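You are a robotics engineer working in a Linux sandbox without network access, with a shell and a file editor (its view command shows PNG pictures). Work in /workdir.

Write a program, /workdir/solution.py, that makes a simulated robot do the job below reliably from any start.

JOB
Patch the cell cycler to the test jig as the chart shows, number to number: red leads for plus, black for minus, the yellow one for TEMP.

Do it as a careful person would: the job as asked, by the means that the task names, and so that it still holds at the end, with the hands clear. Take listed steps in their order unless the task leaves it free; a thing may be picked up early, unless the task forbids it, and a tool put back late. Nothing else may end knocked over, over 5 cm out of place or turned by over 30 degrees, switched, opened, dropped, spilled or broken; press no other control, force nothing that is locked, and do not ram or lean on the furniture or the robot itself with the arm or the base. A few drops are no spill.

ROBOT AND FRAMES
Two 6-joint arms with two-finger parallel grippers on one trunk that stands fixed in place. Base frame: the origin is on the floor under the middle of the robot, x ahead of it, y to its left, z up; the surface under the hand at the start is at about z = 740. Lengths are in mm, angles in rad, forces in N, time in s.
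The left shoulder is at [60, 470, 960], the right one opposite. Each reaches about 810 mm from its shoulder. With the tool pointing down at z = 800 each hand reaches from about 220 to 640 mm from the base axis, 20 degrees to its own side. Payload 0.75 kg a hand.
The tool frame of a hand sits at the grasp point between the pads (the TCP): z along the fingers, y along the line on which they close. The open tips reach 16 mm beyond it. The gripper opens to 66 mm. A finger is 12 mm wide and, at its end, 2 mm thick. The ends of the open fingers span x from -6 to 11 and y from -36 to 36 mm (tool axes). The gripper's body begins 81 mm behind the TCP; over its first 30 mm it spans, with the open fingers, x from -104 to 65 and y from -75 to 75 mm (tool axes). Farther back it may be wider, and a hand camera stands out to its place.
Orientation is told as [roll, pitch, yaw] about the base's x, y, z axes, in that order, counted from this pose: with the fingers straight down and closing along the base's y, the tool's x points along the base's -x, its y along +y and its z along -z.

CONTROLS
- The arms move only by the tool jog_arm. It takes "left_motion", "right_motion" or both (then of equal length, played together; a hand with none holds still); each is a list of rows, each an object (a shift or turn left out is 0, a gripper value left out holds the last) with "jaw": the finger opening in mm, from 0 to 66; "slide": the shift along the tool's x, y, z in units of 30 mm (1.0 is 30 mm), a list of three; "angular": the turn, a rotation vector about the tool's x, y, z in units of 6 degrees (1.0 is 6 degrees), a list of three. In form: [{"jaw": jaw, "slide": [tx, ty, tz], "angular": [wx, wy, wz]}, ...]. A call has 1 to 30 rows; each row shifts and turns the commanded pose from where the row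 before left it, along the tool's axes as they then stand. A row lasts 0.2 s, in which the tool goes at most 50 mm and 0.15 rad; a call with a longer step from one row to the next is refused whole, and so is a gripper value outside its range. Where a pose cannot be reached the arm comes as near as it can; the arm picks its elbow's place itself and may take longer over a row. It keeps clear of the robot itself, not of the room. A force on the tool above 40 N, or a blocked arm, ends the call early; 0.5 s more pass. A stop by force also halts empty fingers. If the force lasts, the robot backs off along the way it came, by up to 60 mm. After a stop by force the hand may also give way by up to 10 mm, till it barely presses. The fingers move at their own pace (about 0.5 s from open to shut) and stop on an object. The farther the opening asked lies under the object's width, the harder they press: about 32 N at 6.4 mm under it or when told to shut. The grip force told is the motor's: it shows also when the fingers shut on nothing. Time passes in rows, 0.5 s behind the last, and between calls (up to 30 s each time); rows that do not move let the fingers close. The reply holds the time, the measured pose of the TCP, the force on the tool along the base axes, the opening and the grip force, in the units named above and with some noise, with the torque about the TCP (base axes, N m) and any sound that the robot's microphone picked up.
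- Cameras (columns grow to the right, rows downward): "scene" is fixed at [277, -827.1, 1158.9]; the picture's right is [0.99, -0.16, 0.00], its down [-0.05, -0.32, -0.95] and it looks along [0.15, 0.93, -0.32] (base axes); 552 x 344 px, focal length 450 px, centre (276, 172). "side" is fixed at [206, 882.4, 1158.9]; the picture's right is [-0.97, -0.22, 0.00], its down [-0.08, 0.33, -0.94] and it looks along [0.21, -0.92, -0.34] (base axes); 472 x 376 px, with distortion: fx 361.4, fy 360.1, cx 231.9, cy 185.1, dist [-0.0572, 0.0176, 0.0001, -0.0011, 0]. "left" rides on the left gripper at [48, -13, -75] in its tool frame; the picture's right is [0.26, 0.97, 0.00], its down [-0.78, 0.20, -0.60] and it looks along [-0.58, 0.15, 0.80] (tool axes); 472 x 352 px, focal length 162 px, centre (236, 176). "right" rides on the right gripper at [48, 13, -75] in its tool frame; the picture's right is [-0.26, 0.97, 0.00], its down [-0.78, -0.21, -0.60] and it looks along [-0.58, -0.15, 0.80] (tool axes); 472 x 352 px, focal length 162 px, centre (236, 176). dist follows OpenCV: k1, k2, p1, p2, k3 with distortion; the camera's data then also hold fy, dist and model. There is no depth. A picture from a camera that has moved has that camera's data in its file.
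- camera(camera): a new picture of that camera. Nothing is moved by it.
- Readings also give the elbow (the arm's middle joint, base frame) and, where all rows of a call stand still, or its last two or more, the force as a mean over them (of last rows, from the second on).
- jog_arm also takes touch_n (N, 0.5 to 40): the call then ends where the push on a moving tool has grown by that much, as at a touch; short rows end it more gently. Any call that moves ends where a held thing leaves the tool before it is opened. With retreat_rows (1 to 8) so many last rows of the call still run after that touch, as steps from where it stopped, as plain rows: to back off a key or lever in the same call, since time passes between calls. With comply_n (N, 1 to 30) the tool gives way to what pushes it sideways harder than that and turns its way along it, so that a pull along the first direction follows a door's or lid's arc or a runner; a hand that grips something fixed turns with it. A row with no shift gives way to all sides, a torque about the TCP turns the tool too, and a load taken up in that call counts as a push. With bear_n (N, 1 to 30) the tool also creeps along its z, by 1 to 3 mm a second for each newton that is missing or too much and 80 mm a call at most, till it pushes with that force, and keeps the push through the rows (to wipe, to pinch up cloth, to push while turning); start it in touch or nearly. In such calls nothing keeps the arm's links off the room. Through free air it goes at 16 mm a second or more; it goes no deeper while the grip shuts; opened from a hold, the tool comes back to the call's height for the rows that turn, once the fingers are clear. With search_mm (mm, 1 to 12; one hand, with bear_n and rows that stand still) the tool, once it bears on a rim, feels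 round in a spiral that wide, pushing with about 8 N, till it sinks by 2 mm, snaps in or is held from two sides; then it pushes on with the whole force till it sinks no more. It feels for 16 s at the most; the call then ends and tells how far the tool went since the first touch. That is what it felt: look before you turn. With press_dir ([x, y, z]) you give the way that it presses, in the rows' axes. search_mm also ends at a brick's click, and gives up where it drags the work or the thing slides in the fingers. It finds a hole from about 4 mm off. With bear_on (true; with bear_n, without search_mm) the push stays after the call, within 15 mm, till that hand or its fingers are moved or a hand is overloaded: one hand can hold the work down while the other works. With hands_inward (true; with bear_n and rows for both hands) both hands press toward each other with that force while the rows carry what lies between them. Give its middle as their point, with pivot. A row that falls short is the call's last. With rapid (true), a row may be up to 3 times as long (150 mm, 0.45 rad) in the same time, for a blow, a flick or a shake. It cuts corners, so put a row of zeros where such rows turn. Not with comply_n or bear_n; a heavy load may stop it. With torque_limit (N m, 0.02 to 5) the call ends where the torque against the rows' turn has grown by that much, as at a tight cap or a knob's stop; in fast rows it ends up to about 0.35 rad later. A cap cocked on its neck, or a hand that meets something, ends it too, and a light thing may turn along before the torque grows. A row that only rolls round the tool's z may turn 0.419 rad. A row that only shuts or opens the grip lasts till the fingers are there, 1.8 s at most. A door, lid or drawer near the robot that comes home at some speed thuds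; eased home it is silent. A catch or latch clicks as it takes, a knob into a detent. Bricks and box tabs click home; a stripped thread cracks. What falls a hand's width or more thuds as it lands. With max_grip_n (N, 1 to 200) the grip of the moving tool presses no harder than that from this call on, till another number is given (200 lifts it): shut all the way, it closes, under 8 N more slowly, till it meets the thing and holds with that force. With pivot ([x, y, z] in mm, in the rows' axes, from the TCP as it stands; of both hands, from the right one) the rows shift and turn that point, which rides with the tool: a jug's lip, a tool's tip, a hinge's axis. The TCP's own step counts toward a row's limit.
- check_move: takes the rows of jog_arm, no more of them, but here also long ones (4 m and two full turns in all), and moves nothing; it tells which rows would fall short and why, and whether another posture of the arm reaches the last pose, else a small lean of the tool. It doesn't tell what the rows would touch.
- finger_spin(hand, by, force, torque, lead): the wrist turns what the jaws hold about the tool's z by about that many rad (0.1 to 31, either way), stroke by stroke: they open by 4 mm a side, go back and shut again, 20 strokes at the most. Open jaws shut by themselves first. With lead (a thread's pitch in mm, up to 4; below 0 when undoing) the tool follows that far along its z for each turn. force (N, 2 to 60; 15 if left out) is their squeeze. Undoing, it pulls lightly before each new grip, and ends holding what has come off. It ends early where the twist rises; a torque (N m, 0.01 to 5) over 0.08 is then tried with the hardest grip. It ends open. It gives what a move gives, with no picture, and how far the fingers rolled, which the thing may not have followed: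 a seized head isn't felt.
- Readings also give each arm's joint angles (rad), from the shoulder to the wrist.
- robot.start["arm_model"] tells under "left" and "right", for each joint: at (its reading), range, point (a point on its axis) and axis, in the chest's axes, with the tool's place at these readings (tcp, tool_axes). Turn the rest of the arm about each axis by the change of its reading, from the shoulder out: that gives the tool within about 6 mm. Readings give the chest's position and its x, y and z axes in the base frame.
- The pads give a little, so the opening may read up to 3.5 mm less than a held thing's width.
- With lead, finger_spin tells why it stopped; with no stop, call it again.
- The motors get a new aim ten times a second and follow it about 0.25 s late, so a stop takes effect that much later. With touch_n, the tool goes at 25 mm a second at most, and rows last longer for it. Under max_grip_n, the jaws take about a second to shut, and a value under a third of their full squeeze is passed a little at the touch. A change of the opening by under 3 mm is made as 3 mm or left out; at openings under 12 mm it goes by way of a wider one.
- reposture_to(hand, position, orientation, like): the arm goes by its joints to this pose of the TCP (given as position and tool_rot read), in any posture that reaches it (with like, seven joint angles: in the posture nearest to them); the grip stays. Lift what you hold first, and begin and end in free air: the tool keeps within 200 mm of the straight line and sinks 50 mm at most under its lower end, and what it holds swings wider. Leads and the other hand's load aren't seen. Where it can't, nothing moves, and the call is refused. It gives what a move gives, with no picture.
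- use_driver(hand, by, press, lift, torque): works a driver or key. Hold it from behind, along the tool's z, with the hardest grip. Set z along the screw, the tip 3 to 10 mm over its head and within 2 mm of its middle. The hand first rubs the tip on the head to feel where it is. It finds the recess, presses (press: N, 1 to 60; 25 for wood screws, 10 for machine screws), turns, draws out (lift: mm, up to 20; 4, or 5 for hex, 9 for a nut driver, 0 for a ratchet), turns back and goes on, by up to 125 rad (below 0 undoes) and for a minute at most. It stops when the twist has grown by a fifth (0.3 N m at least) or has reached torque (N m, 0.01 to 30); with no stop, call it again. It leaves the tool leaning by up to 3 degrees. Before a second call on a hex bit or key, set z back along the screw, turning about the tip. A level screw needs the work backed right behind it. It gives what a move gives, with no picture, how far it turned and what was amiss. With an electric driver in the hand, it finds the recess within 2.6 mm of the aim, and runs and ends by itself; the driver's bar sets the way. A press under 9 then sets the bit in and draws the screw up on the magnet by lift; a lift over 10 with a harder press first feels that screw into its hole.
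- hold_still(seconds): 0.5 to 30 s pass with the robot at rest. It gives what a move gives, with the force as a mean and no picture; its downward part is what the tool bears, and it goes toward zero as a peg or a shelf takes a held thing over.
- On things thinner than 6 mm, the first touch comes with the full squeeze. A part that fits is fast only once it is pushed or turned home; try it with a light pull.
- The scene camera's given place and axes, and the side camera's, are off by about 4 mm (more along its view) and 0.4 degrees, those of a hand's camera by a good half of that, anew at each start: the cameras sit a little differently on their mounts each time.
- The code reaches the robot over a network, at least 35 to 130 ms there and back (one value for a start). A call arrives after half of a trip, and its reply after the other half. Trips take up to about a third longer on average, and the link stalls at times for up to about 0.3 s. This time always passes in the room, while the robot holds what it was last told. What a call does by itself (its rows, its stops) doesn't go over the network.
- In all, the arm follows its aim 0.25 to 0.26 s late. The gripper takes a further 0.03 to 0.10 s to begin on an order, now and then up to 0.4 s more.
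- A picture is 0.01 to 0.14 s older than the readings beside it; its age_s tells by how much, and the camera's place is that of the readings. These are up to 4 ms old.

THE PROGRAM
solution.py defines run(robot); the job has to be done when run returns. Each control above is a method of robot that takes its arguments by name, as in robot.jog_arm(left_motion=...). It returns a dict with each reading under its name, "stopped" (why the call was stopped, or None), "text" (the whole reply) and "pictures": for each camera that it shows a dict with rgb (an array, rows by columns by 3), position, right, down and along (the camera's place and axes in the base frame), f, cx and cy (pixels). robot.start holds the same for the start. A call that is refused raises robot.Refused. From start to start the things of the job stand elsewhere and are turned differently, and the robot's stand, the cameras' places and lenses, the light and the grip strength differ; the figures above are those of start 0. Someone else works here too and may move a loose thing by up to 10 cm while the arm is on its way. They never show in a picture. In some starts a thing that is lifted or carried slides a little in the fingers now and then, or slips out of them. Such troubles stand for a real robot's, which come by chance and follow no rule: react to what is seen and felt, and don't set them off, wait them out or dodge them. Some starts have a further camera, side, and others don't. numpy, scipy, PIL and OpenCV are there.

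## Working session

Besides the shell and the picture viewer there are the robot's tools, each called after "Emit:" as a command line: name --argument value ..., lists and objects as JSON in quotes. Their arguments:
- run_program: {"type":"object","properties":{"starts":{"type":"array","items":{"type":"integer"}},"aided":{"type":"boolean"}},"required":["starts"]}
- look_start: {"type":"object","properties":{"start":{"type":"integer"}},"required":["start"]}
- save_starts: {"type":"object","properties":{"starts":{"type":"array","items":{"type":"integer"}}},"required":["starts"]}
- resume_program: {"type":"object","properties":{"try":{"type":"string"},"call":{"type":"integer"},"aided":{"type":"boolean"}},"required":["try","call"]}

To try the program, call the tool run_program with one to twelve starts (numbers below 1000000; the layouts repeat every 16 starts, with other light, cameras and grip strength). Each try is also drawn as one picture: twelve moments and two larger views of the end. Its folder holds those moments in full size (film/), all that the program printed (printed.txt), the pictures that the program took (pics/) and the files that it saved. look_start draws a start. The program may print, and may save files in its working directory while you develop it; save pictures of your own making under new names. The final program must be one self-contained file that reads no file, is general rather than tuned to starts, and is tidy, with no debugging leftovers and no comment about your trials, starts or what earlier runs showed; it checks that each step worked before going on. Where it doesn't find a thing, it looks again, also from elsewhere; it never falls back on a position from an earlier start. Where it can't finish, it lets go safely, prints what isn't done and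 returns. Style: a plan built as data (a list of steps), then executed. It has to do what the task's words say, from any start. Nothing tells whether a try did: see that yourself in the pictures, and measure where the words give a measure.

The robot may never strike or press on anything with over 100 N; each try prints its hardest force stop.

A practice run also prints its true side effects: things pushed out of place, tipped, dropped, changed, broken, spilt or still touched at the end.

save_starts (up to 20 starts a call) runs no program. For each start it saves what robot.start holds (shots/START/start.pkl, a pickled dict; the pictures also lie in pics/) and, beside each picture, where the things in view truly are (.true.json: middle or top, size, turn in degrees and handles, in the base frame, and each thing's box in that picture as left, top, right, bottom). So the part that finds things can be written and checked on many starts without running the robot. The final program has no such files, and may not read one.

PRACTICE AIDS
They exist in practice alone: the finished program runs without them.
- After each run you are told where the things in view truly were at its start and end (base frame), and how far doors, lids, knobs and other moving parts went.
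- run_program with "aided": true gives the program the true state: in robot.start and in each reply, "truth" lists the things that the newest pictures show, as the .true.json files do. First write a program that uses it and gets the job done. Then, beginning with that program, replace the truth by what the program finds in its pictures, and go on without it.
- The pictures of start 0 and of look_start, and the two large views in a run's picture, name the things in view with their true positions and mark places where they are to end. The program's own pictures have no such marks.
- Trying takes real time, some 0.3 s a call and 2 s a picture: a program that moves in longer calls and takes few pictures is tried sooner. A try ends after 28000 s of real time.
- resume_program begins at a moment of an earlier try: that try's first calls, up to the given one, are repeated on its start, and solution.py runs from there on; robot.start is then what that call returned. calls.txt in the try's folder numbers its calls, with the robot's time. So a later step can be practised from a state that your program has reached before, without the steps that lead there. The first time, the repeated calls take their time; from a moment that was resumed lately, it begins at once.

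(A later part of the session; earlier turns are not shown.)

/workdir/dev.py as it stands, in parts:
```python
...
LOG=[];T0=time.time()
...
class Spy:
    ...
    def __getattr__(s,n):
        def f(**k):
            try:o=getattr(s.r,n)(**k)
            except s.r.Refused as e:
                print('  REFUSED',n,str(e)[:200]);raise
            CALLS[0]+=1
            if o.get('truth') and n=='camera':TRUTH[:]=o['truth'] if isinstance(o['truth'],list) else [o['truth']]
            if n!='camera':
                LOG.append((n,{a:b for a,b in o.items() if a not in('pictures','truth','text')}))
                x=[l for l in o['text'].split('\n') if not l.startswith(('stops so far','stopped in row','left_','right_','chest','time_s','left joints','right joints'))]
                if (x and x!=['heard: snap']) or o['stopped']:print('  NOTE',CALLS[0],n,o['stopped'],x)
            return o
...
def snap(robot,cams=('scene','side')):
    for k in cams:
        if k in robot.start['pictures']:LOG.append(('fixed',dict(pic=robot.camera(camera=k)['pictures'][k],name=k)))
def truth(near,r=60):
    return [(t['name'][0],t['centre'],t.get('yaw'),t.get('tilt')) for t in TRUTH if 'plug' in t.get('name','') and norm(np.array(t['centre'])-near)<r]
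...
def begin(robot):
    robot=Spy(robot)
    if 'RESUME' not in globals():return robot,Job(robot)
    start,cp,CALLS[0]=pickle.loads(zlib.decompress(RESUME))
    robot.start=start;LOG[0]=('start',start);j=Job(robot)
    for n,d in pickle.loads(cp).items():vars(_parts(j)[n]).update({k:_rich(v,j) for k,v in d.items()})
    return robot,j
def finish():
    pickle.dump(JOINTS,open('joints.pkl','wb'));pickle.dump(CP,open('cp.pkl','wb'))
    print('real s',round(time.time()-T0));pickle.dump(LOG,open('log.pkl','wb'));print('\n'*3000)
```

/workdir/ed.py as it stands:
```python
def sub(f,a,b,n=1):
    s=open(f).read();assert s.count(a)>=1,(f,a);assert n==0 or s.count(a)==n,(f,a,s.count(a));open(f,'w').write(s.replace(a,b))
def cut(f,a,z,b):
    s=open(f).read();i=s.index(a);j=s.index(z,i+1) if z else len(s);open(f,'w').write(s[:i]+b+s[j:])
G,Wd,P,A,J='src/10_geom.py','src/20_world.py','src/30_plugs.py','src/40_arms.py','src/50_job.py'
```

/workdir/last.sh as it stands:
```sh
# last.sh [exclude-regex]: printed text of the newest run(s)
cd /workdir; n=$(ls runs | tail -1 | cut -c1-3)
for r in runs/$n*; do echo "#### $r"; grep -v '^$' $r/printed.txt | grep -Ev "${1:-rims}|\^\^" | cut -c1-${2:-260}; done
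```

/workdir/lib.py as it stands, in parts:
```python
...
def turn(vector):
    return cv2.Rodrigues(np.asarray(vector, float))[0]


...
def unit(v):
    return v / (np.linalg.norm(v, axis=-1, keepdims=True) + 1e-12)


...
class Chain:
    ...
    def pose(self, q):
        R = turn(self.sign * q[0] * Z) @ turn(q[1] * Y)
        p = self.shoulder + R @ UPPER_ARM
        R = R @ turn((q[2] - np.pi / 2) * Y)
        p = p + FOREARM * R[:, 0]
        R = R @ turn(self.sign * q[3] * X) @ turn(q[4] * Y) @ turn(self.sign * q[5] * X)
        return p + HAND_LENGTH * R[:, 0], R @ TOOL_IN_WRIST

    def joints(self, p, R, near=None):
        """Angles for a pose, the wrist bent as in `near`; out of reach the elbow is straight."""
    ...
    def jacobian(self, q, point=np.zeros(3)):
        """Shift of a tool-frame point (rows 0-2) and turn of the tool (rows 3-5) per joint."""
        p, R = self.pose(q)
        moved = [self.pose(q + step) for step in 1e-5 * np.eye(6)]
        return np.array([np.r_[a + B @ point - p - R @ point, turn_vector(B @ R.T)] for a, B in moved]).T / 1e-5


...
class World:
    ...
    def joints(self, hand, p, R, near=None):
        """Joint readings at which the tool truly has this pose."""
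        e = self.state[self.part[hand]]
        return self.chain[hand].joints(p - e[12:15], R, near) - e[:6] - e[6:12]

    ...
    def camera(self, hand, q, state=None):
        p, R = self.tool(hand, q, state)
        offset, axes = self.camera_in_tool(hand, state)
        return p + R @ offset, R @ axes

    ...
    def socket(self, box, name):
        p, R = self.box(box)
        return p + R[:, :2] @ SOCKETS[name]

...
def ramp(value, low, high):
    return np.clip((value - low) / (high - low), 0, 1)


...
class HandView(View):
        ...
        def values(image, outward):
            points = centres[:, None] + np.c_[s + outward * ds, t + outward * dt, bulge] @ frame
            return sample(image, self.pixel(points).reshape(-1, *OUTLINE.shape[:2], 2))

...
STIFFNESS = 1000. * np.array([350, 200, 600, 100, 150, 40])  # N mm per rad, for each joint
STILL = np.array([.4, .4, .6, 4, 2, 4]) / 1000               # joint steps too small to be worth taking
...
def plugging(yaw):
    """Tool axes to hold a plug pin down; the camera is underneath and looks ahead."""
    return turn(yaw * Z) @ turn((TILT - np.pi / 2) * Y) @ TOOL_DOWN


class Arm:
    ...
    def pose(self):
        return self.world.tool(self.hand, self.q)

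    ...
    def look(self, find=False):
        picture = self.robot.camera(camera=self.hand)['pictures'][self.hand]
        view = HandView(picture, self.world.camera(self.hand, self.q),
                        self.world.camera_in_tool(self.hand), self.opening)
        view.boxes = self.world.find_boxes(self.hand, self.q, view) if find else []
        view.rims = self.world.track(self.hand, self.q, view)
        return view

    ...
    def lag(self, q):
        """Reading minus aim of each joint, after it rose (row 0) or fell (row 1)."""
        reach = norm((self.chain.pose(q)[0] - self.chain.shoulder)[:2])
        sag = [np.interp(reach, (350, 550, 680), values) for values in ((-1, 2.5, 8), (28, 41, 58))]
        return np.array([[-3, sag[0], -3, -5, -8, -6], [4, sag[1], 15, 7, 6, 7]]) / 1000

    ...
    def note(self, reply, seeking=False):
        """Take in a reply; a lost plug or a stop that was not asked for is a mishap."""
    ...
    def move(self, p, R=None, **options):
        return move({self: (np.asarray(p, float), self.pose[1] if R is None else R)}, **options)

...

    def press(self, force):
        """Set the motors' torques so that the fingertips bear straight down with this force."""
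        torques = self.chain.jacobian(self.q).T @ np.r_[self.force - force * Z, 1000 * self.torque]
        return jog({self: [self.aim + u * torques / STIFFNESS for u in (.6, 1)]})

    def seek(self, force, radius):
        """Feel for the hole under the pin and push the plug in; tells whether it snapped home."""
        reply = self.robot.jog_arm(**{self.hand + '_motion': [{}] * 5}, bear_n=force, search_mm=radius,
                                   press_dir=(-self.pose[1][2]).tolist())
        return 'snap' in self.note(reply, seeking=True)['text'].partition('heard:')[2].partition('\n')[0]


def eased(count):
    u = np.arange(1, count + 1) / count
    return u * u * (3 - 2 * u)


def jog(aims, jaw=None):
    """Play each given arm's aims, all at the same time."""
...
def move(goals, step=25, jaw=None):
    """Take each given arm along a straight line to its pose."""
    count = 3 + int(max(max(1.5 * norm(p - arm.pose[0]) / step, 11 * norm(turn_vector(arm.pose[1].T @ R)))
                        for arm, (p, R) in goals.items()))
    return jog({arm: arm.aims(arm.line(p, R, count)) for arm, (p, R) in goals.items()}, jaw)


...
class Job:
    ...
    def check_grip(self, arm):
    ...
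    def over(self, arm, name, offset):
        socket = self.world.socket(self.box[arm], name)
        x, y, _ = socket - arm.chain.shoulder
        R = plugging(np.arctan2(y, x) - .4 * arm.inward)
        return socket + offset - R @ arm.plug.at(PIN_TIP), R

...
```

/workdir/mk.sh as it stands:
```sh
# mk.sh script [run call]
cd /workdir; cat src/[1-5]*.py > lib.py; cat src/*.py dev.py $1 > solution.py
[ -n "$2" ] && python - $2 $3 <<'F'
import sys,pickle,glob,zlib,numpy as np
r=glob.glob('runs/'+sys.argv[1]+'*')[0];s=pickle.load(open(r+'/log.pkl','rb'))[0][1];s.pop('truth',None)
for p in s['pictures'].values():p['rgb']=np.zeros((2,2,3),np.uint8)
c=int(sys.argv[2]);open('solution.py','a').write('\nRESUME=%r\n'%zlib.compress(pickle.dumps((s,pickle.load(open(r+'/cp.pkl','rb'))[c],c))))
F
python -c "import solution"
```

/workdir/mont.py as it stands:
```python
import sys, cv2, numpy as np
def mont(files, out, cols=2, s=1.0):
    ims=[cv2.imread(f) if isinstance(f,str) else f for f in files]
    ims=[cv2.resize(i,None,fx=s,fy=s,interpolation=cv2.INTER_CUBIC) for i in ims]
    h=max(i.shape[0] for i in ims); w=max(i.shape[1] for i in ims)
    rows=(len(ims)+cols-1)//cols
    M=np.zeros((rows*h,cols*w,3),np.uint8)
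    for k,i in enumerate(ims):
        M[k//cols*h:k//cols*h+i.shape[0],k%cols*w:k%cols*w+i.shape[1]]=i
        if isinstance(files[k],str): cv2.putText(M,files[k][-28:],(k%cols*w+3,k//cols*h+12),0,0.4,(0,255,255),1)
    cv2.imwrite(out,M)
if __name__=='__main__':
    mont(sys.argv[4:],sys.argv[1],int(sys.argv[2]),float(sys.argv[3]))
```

```bash
cd /workdir && python - <<'E'
from ed import *
sub(A,"    def press(self, force):",'''    def bear(self, p, R, force):
        """Go to a pose close by while bearing down with this force."""
        goal = self.world.joints(self.hand, p, R, self.q)
        rising = ramp(goal - self.q, -2 * STILL, 2 * STILL)
        rising[1] = 1
        rose, fell = self.lag(goal)
        aim = goal - fell - rising * (rose - fell) - force * self.chain.jacobian(goal, 10 * Z)[2] / STIFFNESS
        return jog({self: [self.aim + u * (aim - self.aim) for u in (.5, .85, 1)]})

    def press(self, force):''')
E
cat > e1.py <<'E'
def tilt(a):
    a.look();t=truth(a.pose[0],30);return t and (t[0][1],t[0][3])
def stroke(j,a,name,err):
    box=j.box[a];S=j.world.socket(box,name);u=unit((a.tip-j.world.camera(a.hand,a.q)[0])*[1,1,0]);v=np.cross(Z,u);F=np.array([u,v,Z])
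    off=np.array(err)@F
    a.move(*j.over(a,name,off-14*u+12*Z));j.check_grip(a)
    a.move(*j.over(a,name,off-5*u+3*Z),step=8);t0=tilt(a)
    at=lambda:F@(a.tip-j.world.socket(box,name));T=[at()];level=-9
    for s in np.arange(-4,6,1.3):
        a.bear(*j.over(a,name,off+s*u-.5*Z),5);T.append(at());level=max(level,min(T[-1][2],0))
        if T[-1][2]<max(-2.5,level-1.3):
            a.press(12);T.append(at())
            if T[-1][2]<-3.5:break
    print(a.hand,err,t0,*T,tilt(a))
    return T[-1][2]<-3.5
def run(robot):
  robot,j=begin(robot);name='2+'
  try:
    for n,err in enumerate([[0,0,0],[0,.8,0],[0,-.8,0],[0,0,0],[0,1.6,0],[0,-1.6,0],[0,0,0]]):
      for a in j.arms.values():
        ok=stroke(j,a,name,err)
        if ok and n in(3,6):
            for f in (15,18,21,24,27):
                r=a.press(f);print('    push',f,a.tip-j.world.socket(j.box[a],name),a.force,tilt(a))
                if 'snap' in r['text']:break
        for f in (0,-5,-8,-11,-14,-17,-20,-23,-26):
            a.press(f);z=a.tip-j.world.socket(j.box[a],name)
            if z[2]>1:break
        print('   pull',f,z)
  except Exception:
    print(traceback.format_exc())
  finish()
E
grep '==' runs/017_start3/printed.txt | tail -4; sh mk.sh e1.py 017_start3 118
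```

```text
== 2+ regrip 110
== 2+ carry 110
== 2+ plug_in 118
    print('==',name,st.__name__,CALLS[0]);checkpoint(j);st(name)
```

Emit:
resume_program --try "017_start3" --call 118 --aided true

```text
start 3: the program ran to its end; ended at 375 s after 132 calls; force stops 0; side effects: patch red a is still touched; patch red b is still touched; picture: runs/018_start3/film.png
truly, at the start (base frame, mm): red lead middle [284.0, 322.0, 742.0]; red plug middle [398.0, 332.0, 746.0], turned 87.0 degrees; red plug middle [397.0, 299.0, 746.0], turned 87.0 degrees; black lead middle [282.0, 248.0, 742.0]; black plug middle [395.0, 269.0, 746.0], turned 92.0 degrees; black plug middle [396.0, 236.0, 746.0], turned 92.0 degrees; red lead middle [314.0, 188.0, 742.0]; red plug middle [428.0, 206.0, 746.0], turned 91.0 degrees; red plug middle [428.0, 174.0, 746.0], turned 91.0 degrees; black lead middle [308.0, 89.0, 744.0]; black plug middle [416.0, 135.0, 746.0], turned 106.0 degrees; black plug middle [418.0, 103.0, 746.0], turned 100.0 degrees; yellow lead middle [270.0, 39.0, 743.0]; yellow plug middle [379.0, 63.0, 746.0], turned 97.0 degrees; yellow plug middle [387.0, 31.0, 746.0], turned 90.0 degrees; red lead middle [268.0, -27.0, 742.0]
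truly, at the end (base frame, mm): red lead middle [284.0, 322.0, 742.0]; red plug middle [398.0, 332.0, 746.0], turned 87.0 degrees; red plug middle [397.0, 299.0, 746.0], turned 87.0 degrees; black lead middle [282.0, 248.0, 742.0]; black plug middle [395.0, 269.0, 746.0], turned 92.0 degrees; black plug middle [396.0, 236.0, 746.0], turned 92.0 degrees; red lead middle [625.0, 113.0, 813.0]; red plug middle [575.0, -28.0, 819.0], turned -54.0 degrees; red plug middle [537.0, 230.0, 844.0], turned -89.0 degrees; black lead middle [308.0, 89.0, 744.0]; black plug middle [416.0, 135.0, 746.0], turned 106.0 degrees; black plug middle [418.0, 103.0, 746.0], turned 100.0 degrees; yellow lead middle [270.0, 40.0, 743.0]; yellow plug middle [379.0, 63.0, 746.0], turned 96.0 degrees; yellow plug middle [387.0, 31.0, 746.0], turned 88.0 degrees; red lead middle [553.0, 149.0, 834.0]
```

```bash
cd /workdir && sh last.sh 'check' 400
```

```text
#### runs/018_start3
left [0, 0, 0] ([546.0, 229.0, 835.0], 1) [-5.  -1.3  2.9] [-3.7 -2.1 -0.2] [-3.8 -2.1 -0.2] [-1.7 -2.3 -0.4] [-0.7 -2.5 -0.5] [-0.1 -2.3 -0.3] [ 2.  -2.7 -0.9] [ 3.5 -2.9 -0.9] [ 3.6 -2.9 -1. ] ([554.0, 228.0, 832.0], 12)
   pull -8 [6.3 0.6 2. ]
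right [0, 0, 0] ([571.0, -31.0, 813.0], 1) [-4.6  0.   4. ] [-3.5 -0.1 -0.9] [-2.5  0.  -0.9] [-1.5  0.1 -1.4] [-0.3  0.3 -1.4] [ 1.1  0.5 -1.5] [ 2.6  0.7 -1.9] [ 4.   0.8 -2.3] [ 4.3  0.7 -2.4] [ 4.6  0.8 -2.5] [ 5.   0.7 -2.8] ([579.0, -29.0, 807.0], 17)
   pull -8 [8.  5.5 9.2]
left [0, 0.8, 0] ([544.0, 230.0, 836.0], 12) [-5.7  0.1  2.8] [-3.4 -0.  -1.1] [-2.9 -0.2 -1.4] [-1.8 -0.6 -1.7] [ 0.6 -0.6 -2.4] [ 0.9 -0.7 -2.6] [ 0.9 -0.8 -2.8] [ 0.9 -0.6 -2.8] [ 1.6 -0.7 -2.8] [ 2.  -0.7 -3.4] [ 3.1 -0.7 -3.5] [ 3.6 -0.8 -3.9] ([553.0, 230.0, 830.0], 26)
   pull -8 [ 6.8 -0.7  1.4]
right [0, 0.8, 0] ([570.0, -30.0, 810.0], 17) [-3.6  0.9  2.4] [-3.5  0.3 -1.6] [-2.1  0.6 -2.2] [-0.7  0.8 -2.8] [-0.5  0.7 -2.8] [-0.2  0.7 -3. ] [ 1.   0.5 -3.8] ([573.0, -29.0, 805.0], 26)
   pull -11 [ 6.6  6.7 23.2]
left [0, -0.8, 0] ([545.0, 227.0, 836.0], 26) [-4.7 -1.9  2.2] [-4.6 -1.4 -3.9] [-3.7 -1.7 -4.6] ([546.0, 228.0, 830.0], 29)
   pull -8 [-0.5 -1.8  3. ]
right [0, -0.8, 0] ([568.0, -30.0, 813.0], 27) [-4.6  0.3  3.3] [-3.6 -1.  -4.1] [-1.9 -1.  -5.3] ([571.0, -31.0, 804.0], 32)
   pull -8 [0.3 0.4 2.4]
left [0, 0, 0] ([545.0, 227.0, 836.0], 30) [-5.  -2.4  2.4] [-4.1 -0.6 -3.6] [-4.  -0.8 -3.7] ([545.0, 228.0, 830.0], 30)
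    push 15 [-4.1 -0.9 -4. ] [ 1.9  0.  14.5] ([545.0, 229.0, 829.0], 30)
    push 18 [-3.9 -0.8 -4.4] [ 0.8 -0.2 16.4] ([545.0, 229.0, 829.0], 30)
    push 21 [-2.9 -0.5 -5.2] [ 2.7 -0.8 17.5] ([546.0, 229.0, 829.0], 34)
    push 24 [ -5.9   1.6 -17.7] [ 4.1 -1.2 18.2] ([547.0, 231.0, 818.0], 66)
    push 27 [ -5.4   1.9 -17.4] [ 0.6 -0.6 23.8] ([548.0, 231.0, 818.0], 66)
   pull -11 [ 1.1 -0.8  2.7]
right [0, 0, 0] ([569.0, -30.0, 812.0], 32) [-3.7  0.5  2.7] [-4.5 -0.8 -5.8] [-4.3 -0.7 -5.9] ([568.0, -30.0, 803.0], 35)
    push 15 [-3.4 -1.3 -6. ] [ 0.3 -1.9 14.2] ([568.0, -30.0, 803.0], 36)
    push 18 [-3.  -1.6 -6.7] [ 3.2  0.8 16.6] ([569.0, -31.0, 803.0], 37)
    push 21 [-2.8 -1.3 -7.4] [ 4.8  3.9 18.1] ([570.0, -31.0, 802.0], 39)
    push 24 [ -3.9  -5.  -20.2] [ 1.1  0.9 24.1] ([570.0, -33.0, 794.0], 66)
    push 27 [ -4.2  -4.9 -19.6] [ 1.3 -0.4 21.4] ([570.0, -33.0, 794.0], 66)
   pull -11 [1.2 0.8 4.3]
Traceback (most recent call last):
  File "solution.py", line 997, in run
    ok=stroke(j,a,name,err)
  File "solution.py", line 982, in stroke
  File "solution.py", line 911, in g
    r=f(s,*a,**k);after(s,r,*a,**k);return r
<run_path>.Mishap: a plug has shifted in the fingers
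real s 413
```

```bash
cd /workdir && python - <<'E'
from ed import *
cut(A,"    def seek(self, force, radius):","def eased",'''    def seek(self, force, radius, lean):
        """Feel round for the hole under the pin, leaning toward the shoulder as the soft arm drifts away."""
        p, R = self.pose
        way = unit(-Z - lean * unit((p - self.chain.shoulder) * [1, 1, 0]))
        return self.note(self.robot.jog_arm(**{self.hand + '_motion': [{}] * 3}, bear_n=force, search_mm=radius,
                                            press_dir=(way @ R).tolist()), seeking=True)


''')
E
cat > e1.py <<'E'
def tilt(a):
    a.look();t=truth(a.pose[0],30);return t and '(%d %d %d; %d)'%(*t[0][1],t[0][3])
def trial(j,a,name,err,lean):
    box=j.box[a];u=unit(a.pose[1][:,2]*[1,1,0]);v=np.cross(Z,u);F=np.array([u,v,Z])
    off=np.array(err)@F;at=lambda:F@(a.tip-j.world.socket(box,name))
    mid=lambda:F@(a.pose[0]+a.pose[1]@a.plug.centre-j.world.socket(box,name))
    a.move(*j.over(a,name,off+12*Z));j.check_grip(a)
    a.move(*j.over(a,name,off+2.5*Z),step=8);t=LOG[-1][1]['time_s'];print(a.hand,err,lean,tilt(a),at(),end=' ')
    r=a.seek(8,4,lean);print('t%.0f'%(r['time_s']-t),tilt(a),at(),mid()[0].round(1),end=' ')
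    if at()[2]<-2:
        a.bear(*j.over(a,name,(at()[2]-1)*Z),8);print('centred',tilt(a),at(),mid()[0].round(1),end=' ')
        a.press(15);print('pressed',tilt(a),at(),end=' ')
        a.press(0)
    print()
    a.move(*j.over(a,name,at()*[1,1,0]@F+25*Z),step=10)
def run(robot):
  robot,j=begin(robot);name='2+'
  try:
    for n,err in enumerate([[0,0,0],[0,1.5,0],[-2,0,0],[2,0,0],[1,-1.5,0],[-3,0,0],[3,0,0]]):
      for a in j.arms.values():trial(j,a,name,err,.2)
  except Exception:
    print(traceback.format_exc())
  finish()
E
sed -i "s/not l.startswith(('stops so far',/not l.startswith(('the left tool went','the right tool went','stops so far',/; s/or o\['stopped'\]:print/or (o['stopped'] and 'sank' not in o['stopped']):print/" dev.py
sh mk.sh e1.py 017_start3 118
```

```text
(no output)
```

Emit:
resume_program --try "017_start3" --call 118 --aided true

```text
start 3: the program ran to its end; ended at 399 s after 100 calls; force stops 0; side effects: patch red a is still touched; patch red b is still touched; patch red lead is still touched; patch red a does not stay where it was left; picture: runs/019_start3/film.png
truly, at the start (base frame, mm): red lead middle [284.0, 322.0, 742.0]; red plug middle [398.0, 332.0, 746.0], turned 87.0 degrees; red plug middle [397.0, 299.0, 746.0], turned 87.0 degrees; black lead middle [282.0, 248.0, 742.0]; black plug middle [395.0, 269.0, 746.0], turned 92.0 degrees; black plug middle [396.0, 236.0, 746.0], turned 92.0 degrees; red lead middle [314.0, 188.0, 742.0]; red plug middle [428.0, 206.0, 746.0], turned 91.0 degrees; red plug middle [428.0, 174.0, 746.0], turned 91.0 degrees; black lead middle [308.0, 89.0, 744.0]; black plug middle [416.0, 135.0, 746.0], turned 106.0 degrees; black plug middle [418.0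, 103.0, 746.0], turned 100.0 degrees; yellow lead middle [270.0, 39.0, 743.0]; yellow plug middle [379.0, 63.0, 746.0], turned 97.0 degrees; yellow plug middle [387.0, 31.0, 746.0], turned 90.0 degrees; red lead middle [268.0, -27.0, 742.0]
truly, at the end (base frame, mm): red lead middle [284.0, 322.0, 742.0]; red plug middle [398.0, 332.0, 746.0], turned 87.0 degrees; red plug middle [397.0, 299.0, 746.0], turned 87.0 degrees; black lead middle [282.0, 248.0, 742.0]; black plug middle [395.0, 269.0, 746.0], turned 92.0 degrees; black plug middle [396.0, 236.0, 746.0], turned 92.0 degrees; red lead middle [582.0, 114.0, 894.0]; red plug middle [574.0, -31.0, 829.0], turned -7.0 degrees; red plug middle [548.0, 231.0, 855.0], turned -89.0 degrees; black lead middle [308.0, 89.0, 744.0]; black plug middle [416.0, 135.0, 746.0], turned 106.0 degrees; black plug middle [418.0, 103.0, 746.0], turned 100.0 degrees; yellow lead middle [270.0, 40.0, 743.0]; yellow plug middle [379.0, 63.0, 746.0], turned 96.0 degrees; yellow plug middle [387.0, 31.0, 746.0], turned 88.0 degrees; red lead middle [550.0, 148.0, 834.0]
```

```bash
cd /workdir && sh last.sh 'check' 400
```

```text
#### runs/019_start3
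left [0, 0, 0] 0.2 (551 231 835; 0) [0.2 0.4 1.7] t10 (551 231 823; 3) [  1.2   0.  -10.1] -0.2 centred (552 231 820; 0) [  0.9  -0.  -13.3] 0.9 pressed (552 231 819; 1) [  0.9   0.  -14.3] 
  NOTE 132 jog_arm None ['heard: pop']
right [0, 0, 0] 0.2 (577 -31 813; 1) [ 1.2 -0.7  4. ] t8 (578 -31 799; 4) [  3.6  -0.5 -10.2] 2.1 centred (578 -30 799; 2) [  2.8  -0.8 -10.2] 2.4 pressed (578 -30 798; 2) [  2.9  -0.8 -10.6] 
left [0, 1.5, 0] 0.2 (550 233 835; 5) [-0.2  1.5  2.2] t9 (548 232 826; 7) [-1.4  0.1 -6.5] -2.3 centred (549 232 824; 3) [-0.7  0.  -9. ] -0.7 pressed (549 232 823; 2) [-0.6  0.  -9.9] 
right [0, 1.5, 0] 0.2 (573 -34 806; 3) [-0.3 -0.9 -0.6] t4 (573 -34 799; 2) [ 0.7 -0.1 -8. ] -0.3 centred (574 -33 799; 1) [ 1.5 -0.2 -8.9] 1.1 pressed (574 -33 798; 2) [ 2.2 -0.3 -9.5] 
left [-2, 0, 0] 0.2 (549 233 835; 8) [-1.4  1.   1.7] t10 (558 242 832; 22) [ 8.3  9.4 -2.8] 7.6 centred (554 241 829; 31) [ 3.2  8.7 -5.7] 3.1 pressed (554 240 829; 31) [ 3.2  8.5 -5.8] 
right [-2, 0, 0] 0.2 (569 -34 811; 0) [-2.1  0.6  2.8] t18 (569 -35 808; 3) [-0.7 -0.2 -5.6] -1.7 centred (572 -34 807; 8) [ 1.4 -0.1 -6.7] 1.0 pressed (572 -34 807; 9) [ 2.  -0.1 -7. ] 
left [2, 0, 0] 0.2 (551 233 833; 32) [1.3 0.6 1.1] t7 (546 233 823; 53) [-3.5  0.  -9. ] -4.2 centred (549 232 819; 66) [ -1.5  -1.2 -14.4] -1.4 pressed (549 232 818; 66) [ -1.3  -1.3 -14.8] 
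Traceback (most recent call last):
  File "solution.py", line 997, in run
    for a in j.arms.values():trial(j,a,name,err,.2)
  File "solution.py", line 984, in trial
  File "solution.py", line 912, in g
    r=f(s,*a,**k);after(s,r,*a,**k);return r
<run_path>.Mishap: a plug has shifted in the fingers
real s 235
```

```bash
cd /workdir && for s in 0 1 2; do echo "# $s"; grep -E '^  (hang|lying|down|grip)|^MISH' runs/017_start$s/printed.txt | tail -9 | cut -c1-170; done; python show.py 017_start2 | tr ' ' '\n' | tail -42 | head -22 | tr '\n' ' '; echo; python show.py 017_start0 | tr ' ' '\n' | tail -42 | head -22 | tr '\n' ' '
```

```text
# 0
  hang 299 [423.6  19.9 819.9] [ 63.6 -20.1 -15.1] [-2.2 -7. ] 0.85
  hang 301 [427.6  31.3 821.9] [ 4.  11.4  1.9] [0.2 0.7] 0.36
MISHAP 4+ 301 302 the hanging plug is not in sight
  hang 312 [426.1  17.9 819.7] [ 66.1 -22.1 -15.3] [-2.2 -6.7] 0.87
  hang 314 [442.7  12.6 824.8] [16.6 -5.3  5.1] [-1.  -3.5] 0.45
MISHAP 4+ 314 315 the hanging plug is not in sight
  hang 325 [430.2  16.4 822.3] [ 70.2 -23.6 -12.7] [-1.8 -5.7] 0.84
  hang 327 [423.9  13.8 829.8] [-6.2 -2.6  7.5] [-0.8 -2.5] 0.47
MISHAP 4+ 327 328 the hanging plug is not in sight
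# 1
  hang 224 [424.7  66.5 823.7] [ 1.3 10.8  5. ] [-1.6  5. ] 0.22
MISHAP 3+ 224 225 the hanging plug is not in sight
  hang 235 [458.2  -4.  824.2] [ 98.2 -44.  -10.8] [ 0.4 -1.1] 0.51
MISHAP 3+ 235 236 the hanging plug is not in sight
  hang 246 [380.8  41.7 836.5] [20.8  1.7  1.5] [-2.6  7.7] 0.63
  hang 248 [401.   49.4 832.7] [20.1  7.8 -3.8] [-2.1  6.8] 0.73
  hang 250 [391.4  45.2 833. ] [-9.5 -4.2  0.3] [-1.8  6.3] 0.76
  hang 252 [395.9  47.6 833.6] [4.4 2.5 0.6] [-1.8  6.7] 0.72
MISHAP 3+ 254 255 the fingers missed the plug
# 2
MISHAP 3+ 187 188 the plug did not go into 3+ of the cycler
  hang 199 [360.6  47.8 848.9] [ 0.6  7.8 13.9] [-1.4 -4.2] 0.38
MISHAP 3+ 199 200 the hanging plug is not in sight
  hang 210 [359.3  46.4 850.4] [-0.7  6.4 15.4] [0.8 2.3] 0.36
MISHAP 3+ 210 211 the hanging plug is not in sight
  hang 221 [354.1  48.5 852. ] [-5.9  8.5 17. ] [-1.  -2.9] 0.36
MISHAP 3+ 221 222 the hanging plug is not in sight
  hang 232 [365.3  45.5 848.2] [ 5.3  5.5 13.2] [-0.9 -2.7] 0.37
MISHAP 3+ 232 233 the hanging plug is not in sight
132:r.seat 135:r.seat 145:l.run 151:l.take_lead 153:l.pick 155:l.pick 166:r.take_othe 168:r.take_othe 170:r.take_othe 172:r.take_othe 177:l.check_gri 178:r.check_gri 182:l.check_gri 184:l.seat 188:scene 189:side 190:l.run 191:r.run 199:l.take_othe 200:scene 201:side 202:l.run 
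234:r.pick 246:l.take_othe 248:l.take_othe 250:l.take_othe 252:l.take_othe 257:l.check_gri 258:r.check_gri 262:l.check_gri 264:l.seat 267:l.seat 274:scene 275:side 276:l.run 277:r.run 286:l.take_othe 288:l.take_othe 289:scene 290:side 291:l.run 292:r.run 299:l.take_othe 301:l.take_othe 
```

```bash
cd /workdir && python show.py 017_start2 3 1.1 145 190 199 && cp v/m.png v/a.png && python show.py 017_start0 3 1.1 267 276 301 && cp v/m.png v/b.png && python show.py 017_start1 3 1.1 201 246 252 && python mont.py v/m.png 1 1 v/a.png v/b.png v/m.png
```

```text
(no output)
```

View /workdir/v/m.png

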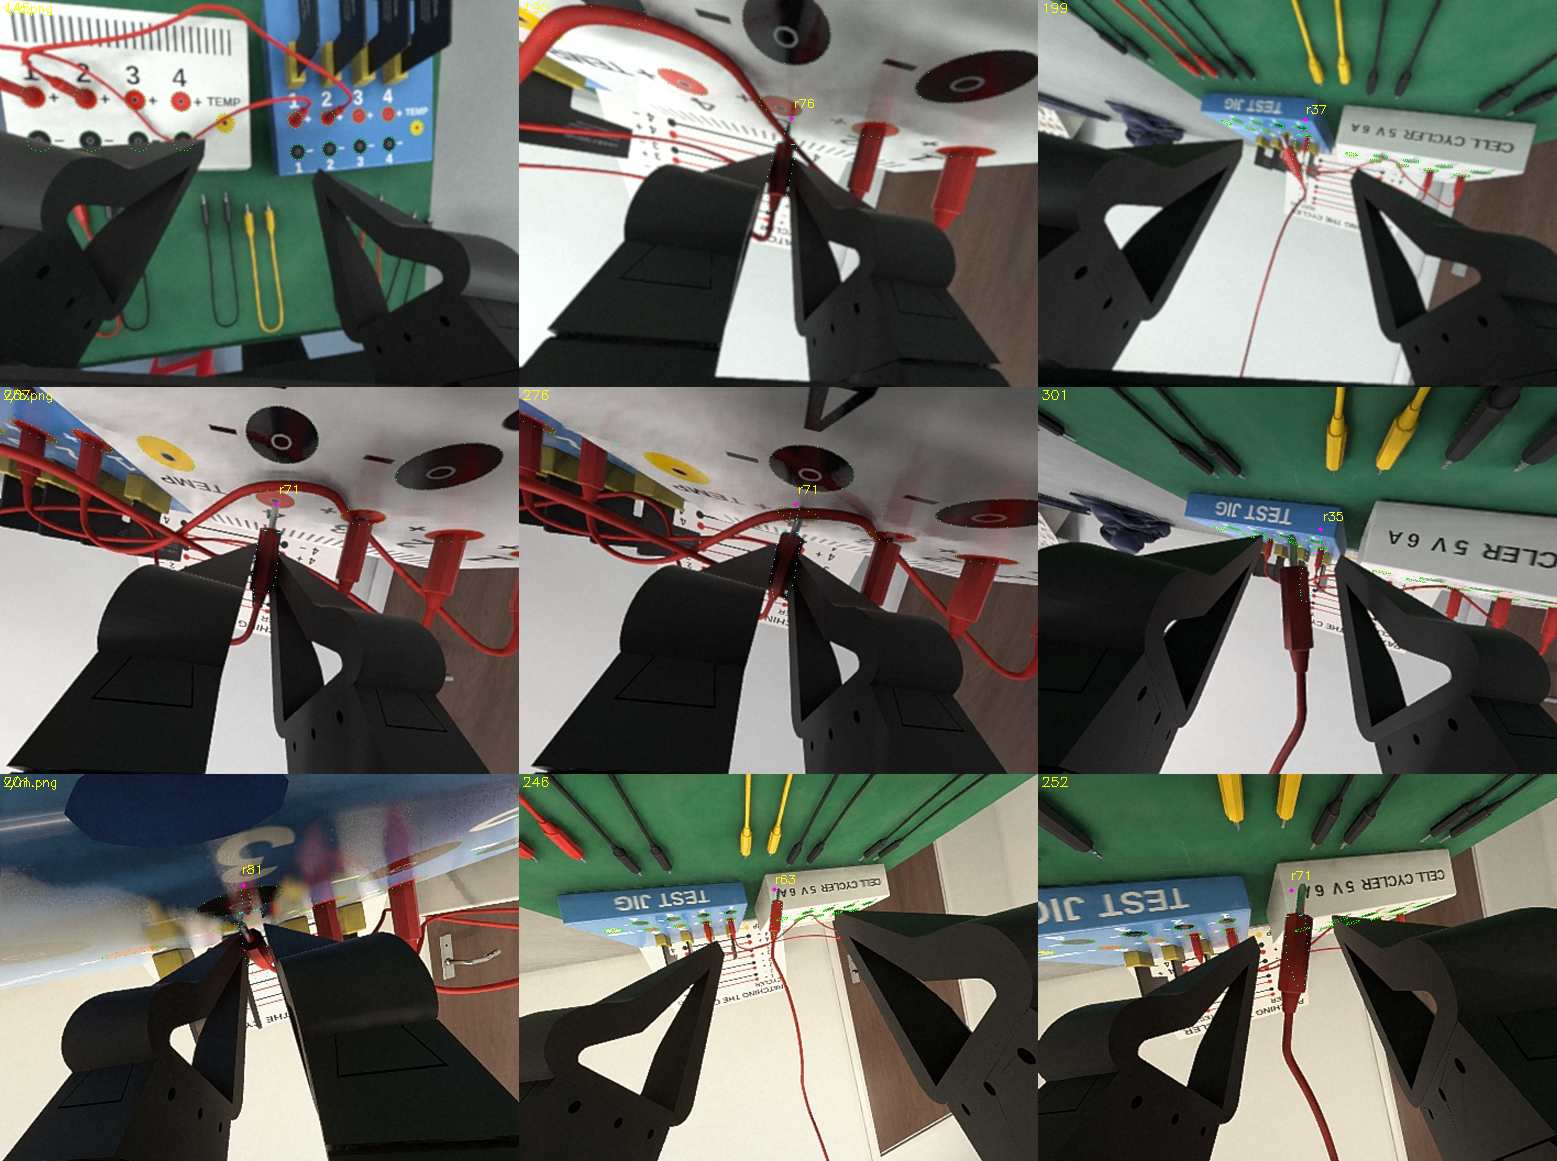

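```bash
cd /workdir && cat > e1.py <<'E'
def run(robot):
  robot,j=begin(robot)
  def go(tag,half,yaw,pitch=0,x=450):
    move({a:(np.array([x,90-half*a.inward,960-12*a.inward]),turn(pitch*Y)@plugging(yaw*a.inward)) for a in j.arms.values()})
    for k in range(2):
        snap(robot,('scene',))
        t=[t for t in TRUTH if t['name']=='red lead' and t['centre'][2]>880]
        print(tag,len(LOG)-1,[(np.array(q['centre'])-[x+8,90,960-36]).tolist() for q in t],[(np.array(q['corners'])-[x+8,90,960-36]).tolist() for q in t])
        if k==0:robot.hold_still(seconds=5)
  try:
    go('in',136,.5);go('straight',136,0);go('out',136,-.4);go('straight',136,0);go('in',136,.7);go('straight',136,0)
    go('pitch',136,0,.6);go('straight',136,0);go('wide',160,0);go('straight',136,0);go('narrow',100,0);go('straight',136,0)
  except Exception:
    print(traceback.format_exc())
  finish()
E
sh mk.sh e1.py 017_start3 110
```

```text
(no output)
```

Emit:
resume_program --try "017_start3" --call 110 --aided true

```text
start 3: the program ran to its end; ended at 340 s after 50 calls; force stops 0; side effects: patch red a is still touched; patch red b is still touched; picture: runs/020_start3/film.png
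truly, at the start (base frame, mm): red lead middle [284.0, 322.0, 742.0]; red plug middle [398.0, 332.0, 746.0], turned 87.0 degrees; red plug middle [397.0, 299.0, 746.0], turned 87.0 degrees; black lead middle [282.0, 248.0, 742.0]; black plug middle [395.0, 269.0, 746.0], turned 92.0 degrees; black plug middle [396.0, 236.0, 746.0], turned 92.0 degrees; red lead middle [314.0, 188.0, 742.0]; red plug middle [428.0, 206.0, 746.0], turned 91.0 degrees; red plug middle [428.0, 174.0, 746.0], turned 91.0 degrees; black lead middle [308.0, 89.0, 744.0]; black plug middle [416.0, 135.0, 746.0], turned 106.0 degrees; black plug middle [418.0, 103.0, 746.0], turned 100.0 degrees; yellow lead middle [270.0, 39.0, 743.0]; yellow plug middle [379.0, 63.0, 746.0], turned 97.0 degrees; yellow plug middle [387.0, 31.0, 746.0], turned 90.0 degrees; red lead middle [268.0, -27.0, 742.0]
truly, at the end (base frame, mm): red lead middle [284.0, 322.0, 742.0]; red plug middle [398.0, 332.0, 746.0], turned 87.0 degrees; red plug middle [397.0, 299.0, 746.0], turned 87.0 degrees; black lead middle [282.0, 248.0, 742.0]; black plug middle [395.0, 269.0, 746.0], turned 92.0 degrees; black plug middle [396.0, 236.0, 746.0], turned 92.0 degrees; red lead middle [495.0, 86.0, 985.0]; red plug middle [452.0, -52.0, 935.0], turned -44.0 degrees; red plug middle [459.0, 222.0, 962.0], turned -85.0 degrees; black lead middle [308.0, 89.0, 744.0]; black plug middle [416.0, 135.0, 746.0], turned 106.0 degrees; black plug middle [418.0, 103.0, 746.0], turned 100.0 degrees; yellow lead middle [270.0, 40.0, 743.0]; yellow plug middle [379.0, 63.0, 746.0], turned 96.0 degrees; yellow plug middle [387.0, 31.0, 746.0], turned 88.0 degrees; red lead middle [551.0, 149.0, 834.0]
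```

```bash
cd /workdir && sh last.sh 'check' 400 | sed 's/\.0//g'; python - <<'E'
from dbg import *
L=pickle.load(open('runs/020_start3/log.pkl','rb'))
ims=[np.asarray(o['pic']['rgb'])[:200,180:380,::-1] for t,o in L if t=='fixed'][1::2]
mont(ims,'v/m.png',4,1.8)
E
```

```text
#### runs/020_start3
in 2 [[33, -9, 67]] [[[-1, 127, 62], [-7, -139, 37], [-7, -139, 37], [0, 127, 75]]]
in 4 [[33, -8, 64]] [[[-2, 128, 60], [-7, -139, 38], [-7, -139, 38], [-1, 127, 73]]]
straight 6 [[36, -6, 66]] [[[1, 132, 63], [-6, -142, 36], [-6, -142, 36], [10, 126, 81]]]
straight 8 [[37, -6, 66]] [[[1, 131, 64], [-6, -141, 37], [-6, -141, 37], [10, 125, 82]]]
out 10 [[35, -3, 64]] [[[-1, 134, 62], [-7, -143, 36], [-7, -143, 36], [15, 126, 76]]]
out 12 [[36, -3, 64]] [[[-1, 133, 62], [-7, -143, 36], [-7, -143, 36], [15, 125, 76]]]
straight 14 [[37, -4, 62]] [[[0, 131, 63], [-5, -141, 35], [-5, -141, 35], [9, 125, 81]]]
straight 16 [[37, -4, 62]] [[[0, 132, 63], [-5, -142, 35], [-5, -142, 35], [9, 126, 81]]]
  NOTE 127 jog_arm None ["left hand out of reach, approached as far as the arm can: row 8 (row 8: the arm can't take that pose from this posture; short by 9 mm and 087 rad)"]
in 20 [[32, -6, 59]] [[[-1, 127, 63], [-7, -138, 38], [-7, -138, 38], [1, 127, 76]]]
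in 22 [[32, -6, 60]] [[[0, 128, 63], [-7, -138, 38], [-7, -138, 38], [1, 128, 76]]]
straight 24 [[36, -4, 63]] [[[-7, -142, 36], [-7, -142, 36], [10, 127, 81], [1, 132, 63]]]
straight 26 [[37, -5, 63]] [[[-7, -141, 37], [-7, -141, 37], [11, 126, 82], [2, 131, 63]]]
pitch 28 [[47, -4, 34]] [[[7, 131, 54], [0, -142, 31], [17, -135, 48], [23, 128, 67]]]
pitch 30 [[48, -4, 34]] [[[8, 131, 55], [1, -142, 31], [17, -135, 48], [23, 128, 67]]]
straight 32 [[37, -4, 62]] [[[-7, -141, 35], [-7, -141, 35], [10, 126, 81], [1, 132, 63]]]
straight 34 [[36, -4, 59]] [[[-7, -141, 33], [-7, -141, 33], [9, 127, 79], [0, 133, 61]]]
wide 36 [[13, -4, 66]] [[[1, 155, 63], [-6, -166, 36], [-6, -166, 36], [4, 154, 80]]]
wide 38 [[12, -4, 66]] [[[1, 156, 62], [-6, -167, 36], [-6, -167, 36], [3, 155, 79]]]
straight 40 [[36, -4, 62]] [[[-7, -143, 36], [-7, -143, 36], [10, 126, 81], [1, 132, 63]]]
straight 42 [[37, -4, 62]] [[[-7, -142, 37], [-7, -142, 37], [13, 123, 80], [1, 131, 64]]]
narrow 44 [[53, -4, 54]] [[[-5, -106, 36], [105, -27, 37], [106, 17, 35], [1, 96, 63]]]
narrow 46 [[54, -4, 54]] [[[-6, -105, 37], [105, -27, 36], [106, 17, 35], [1, 95, 63]]]
straight 48 [[37, -4, 60]] [[[-6, -142, 34], [-6, -142, 34], [10, 125, 80], [1, 131, 62]]]
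straight 50 [[37, -4, 61]] [[[-6, -143, 35], [-6, -143, 35], [10, 126, 80], [1, 132, 62]]]
real s 294
```

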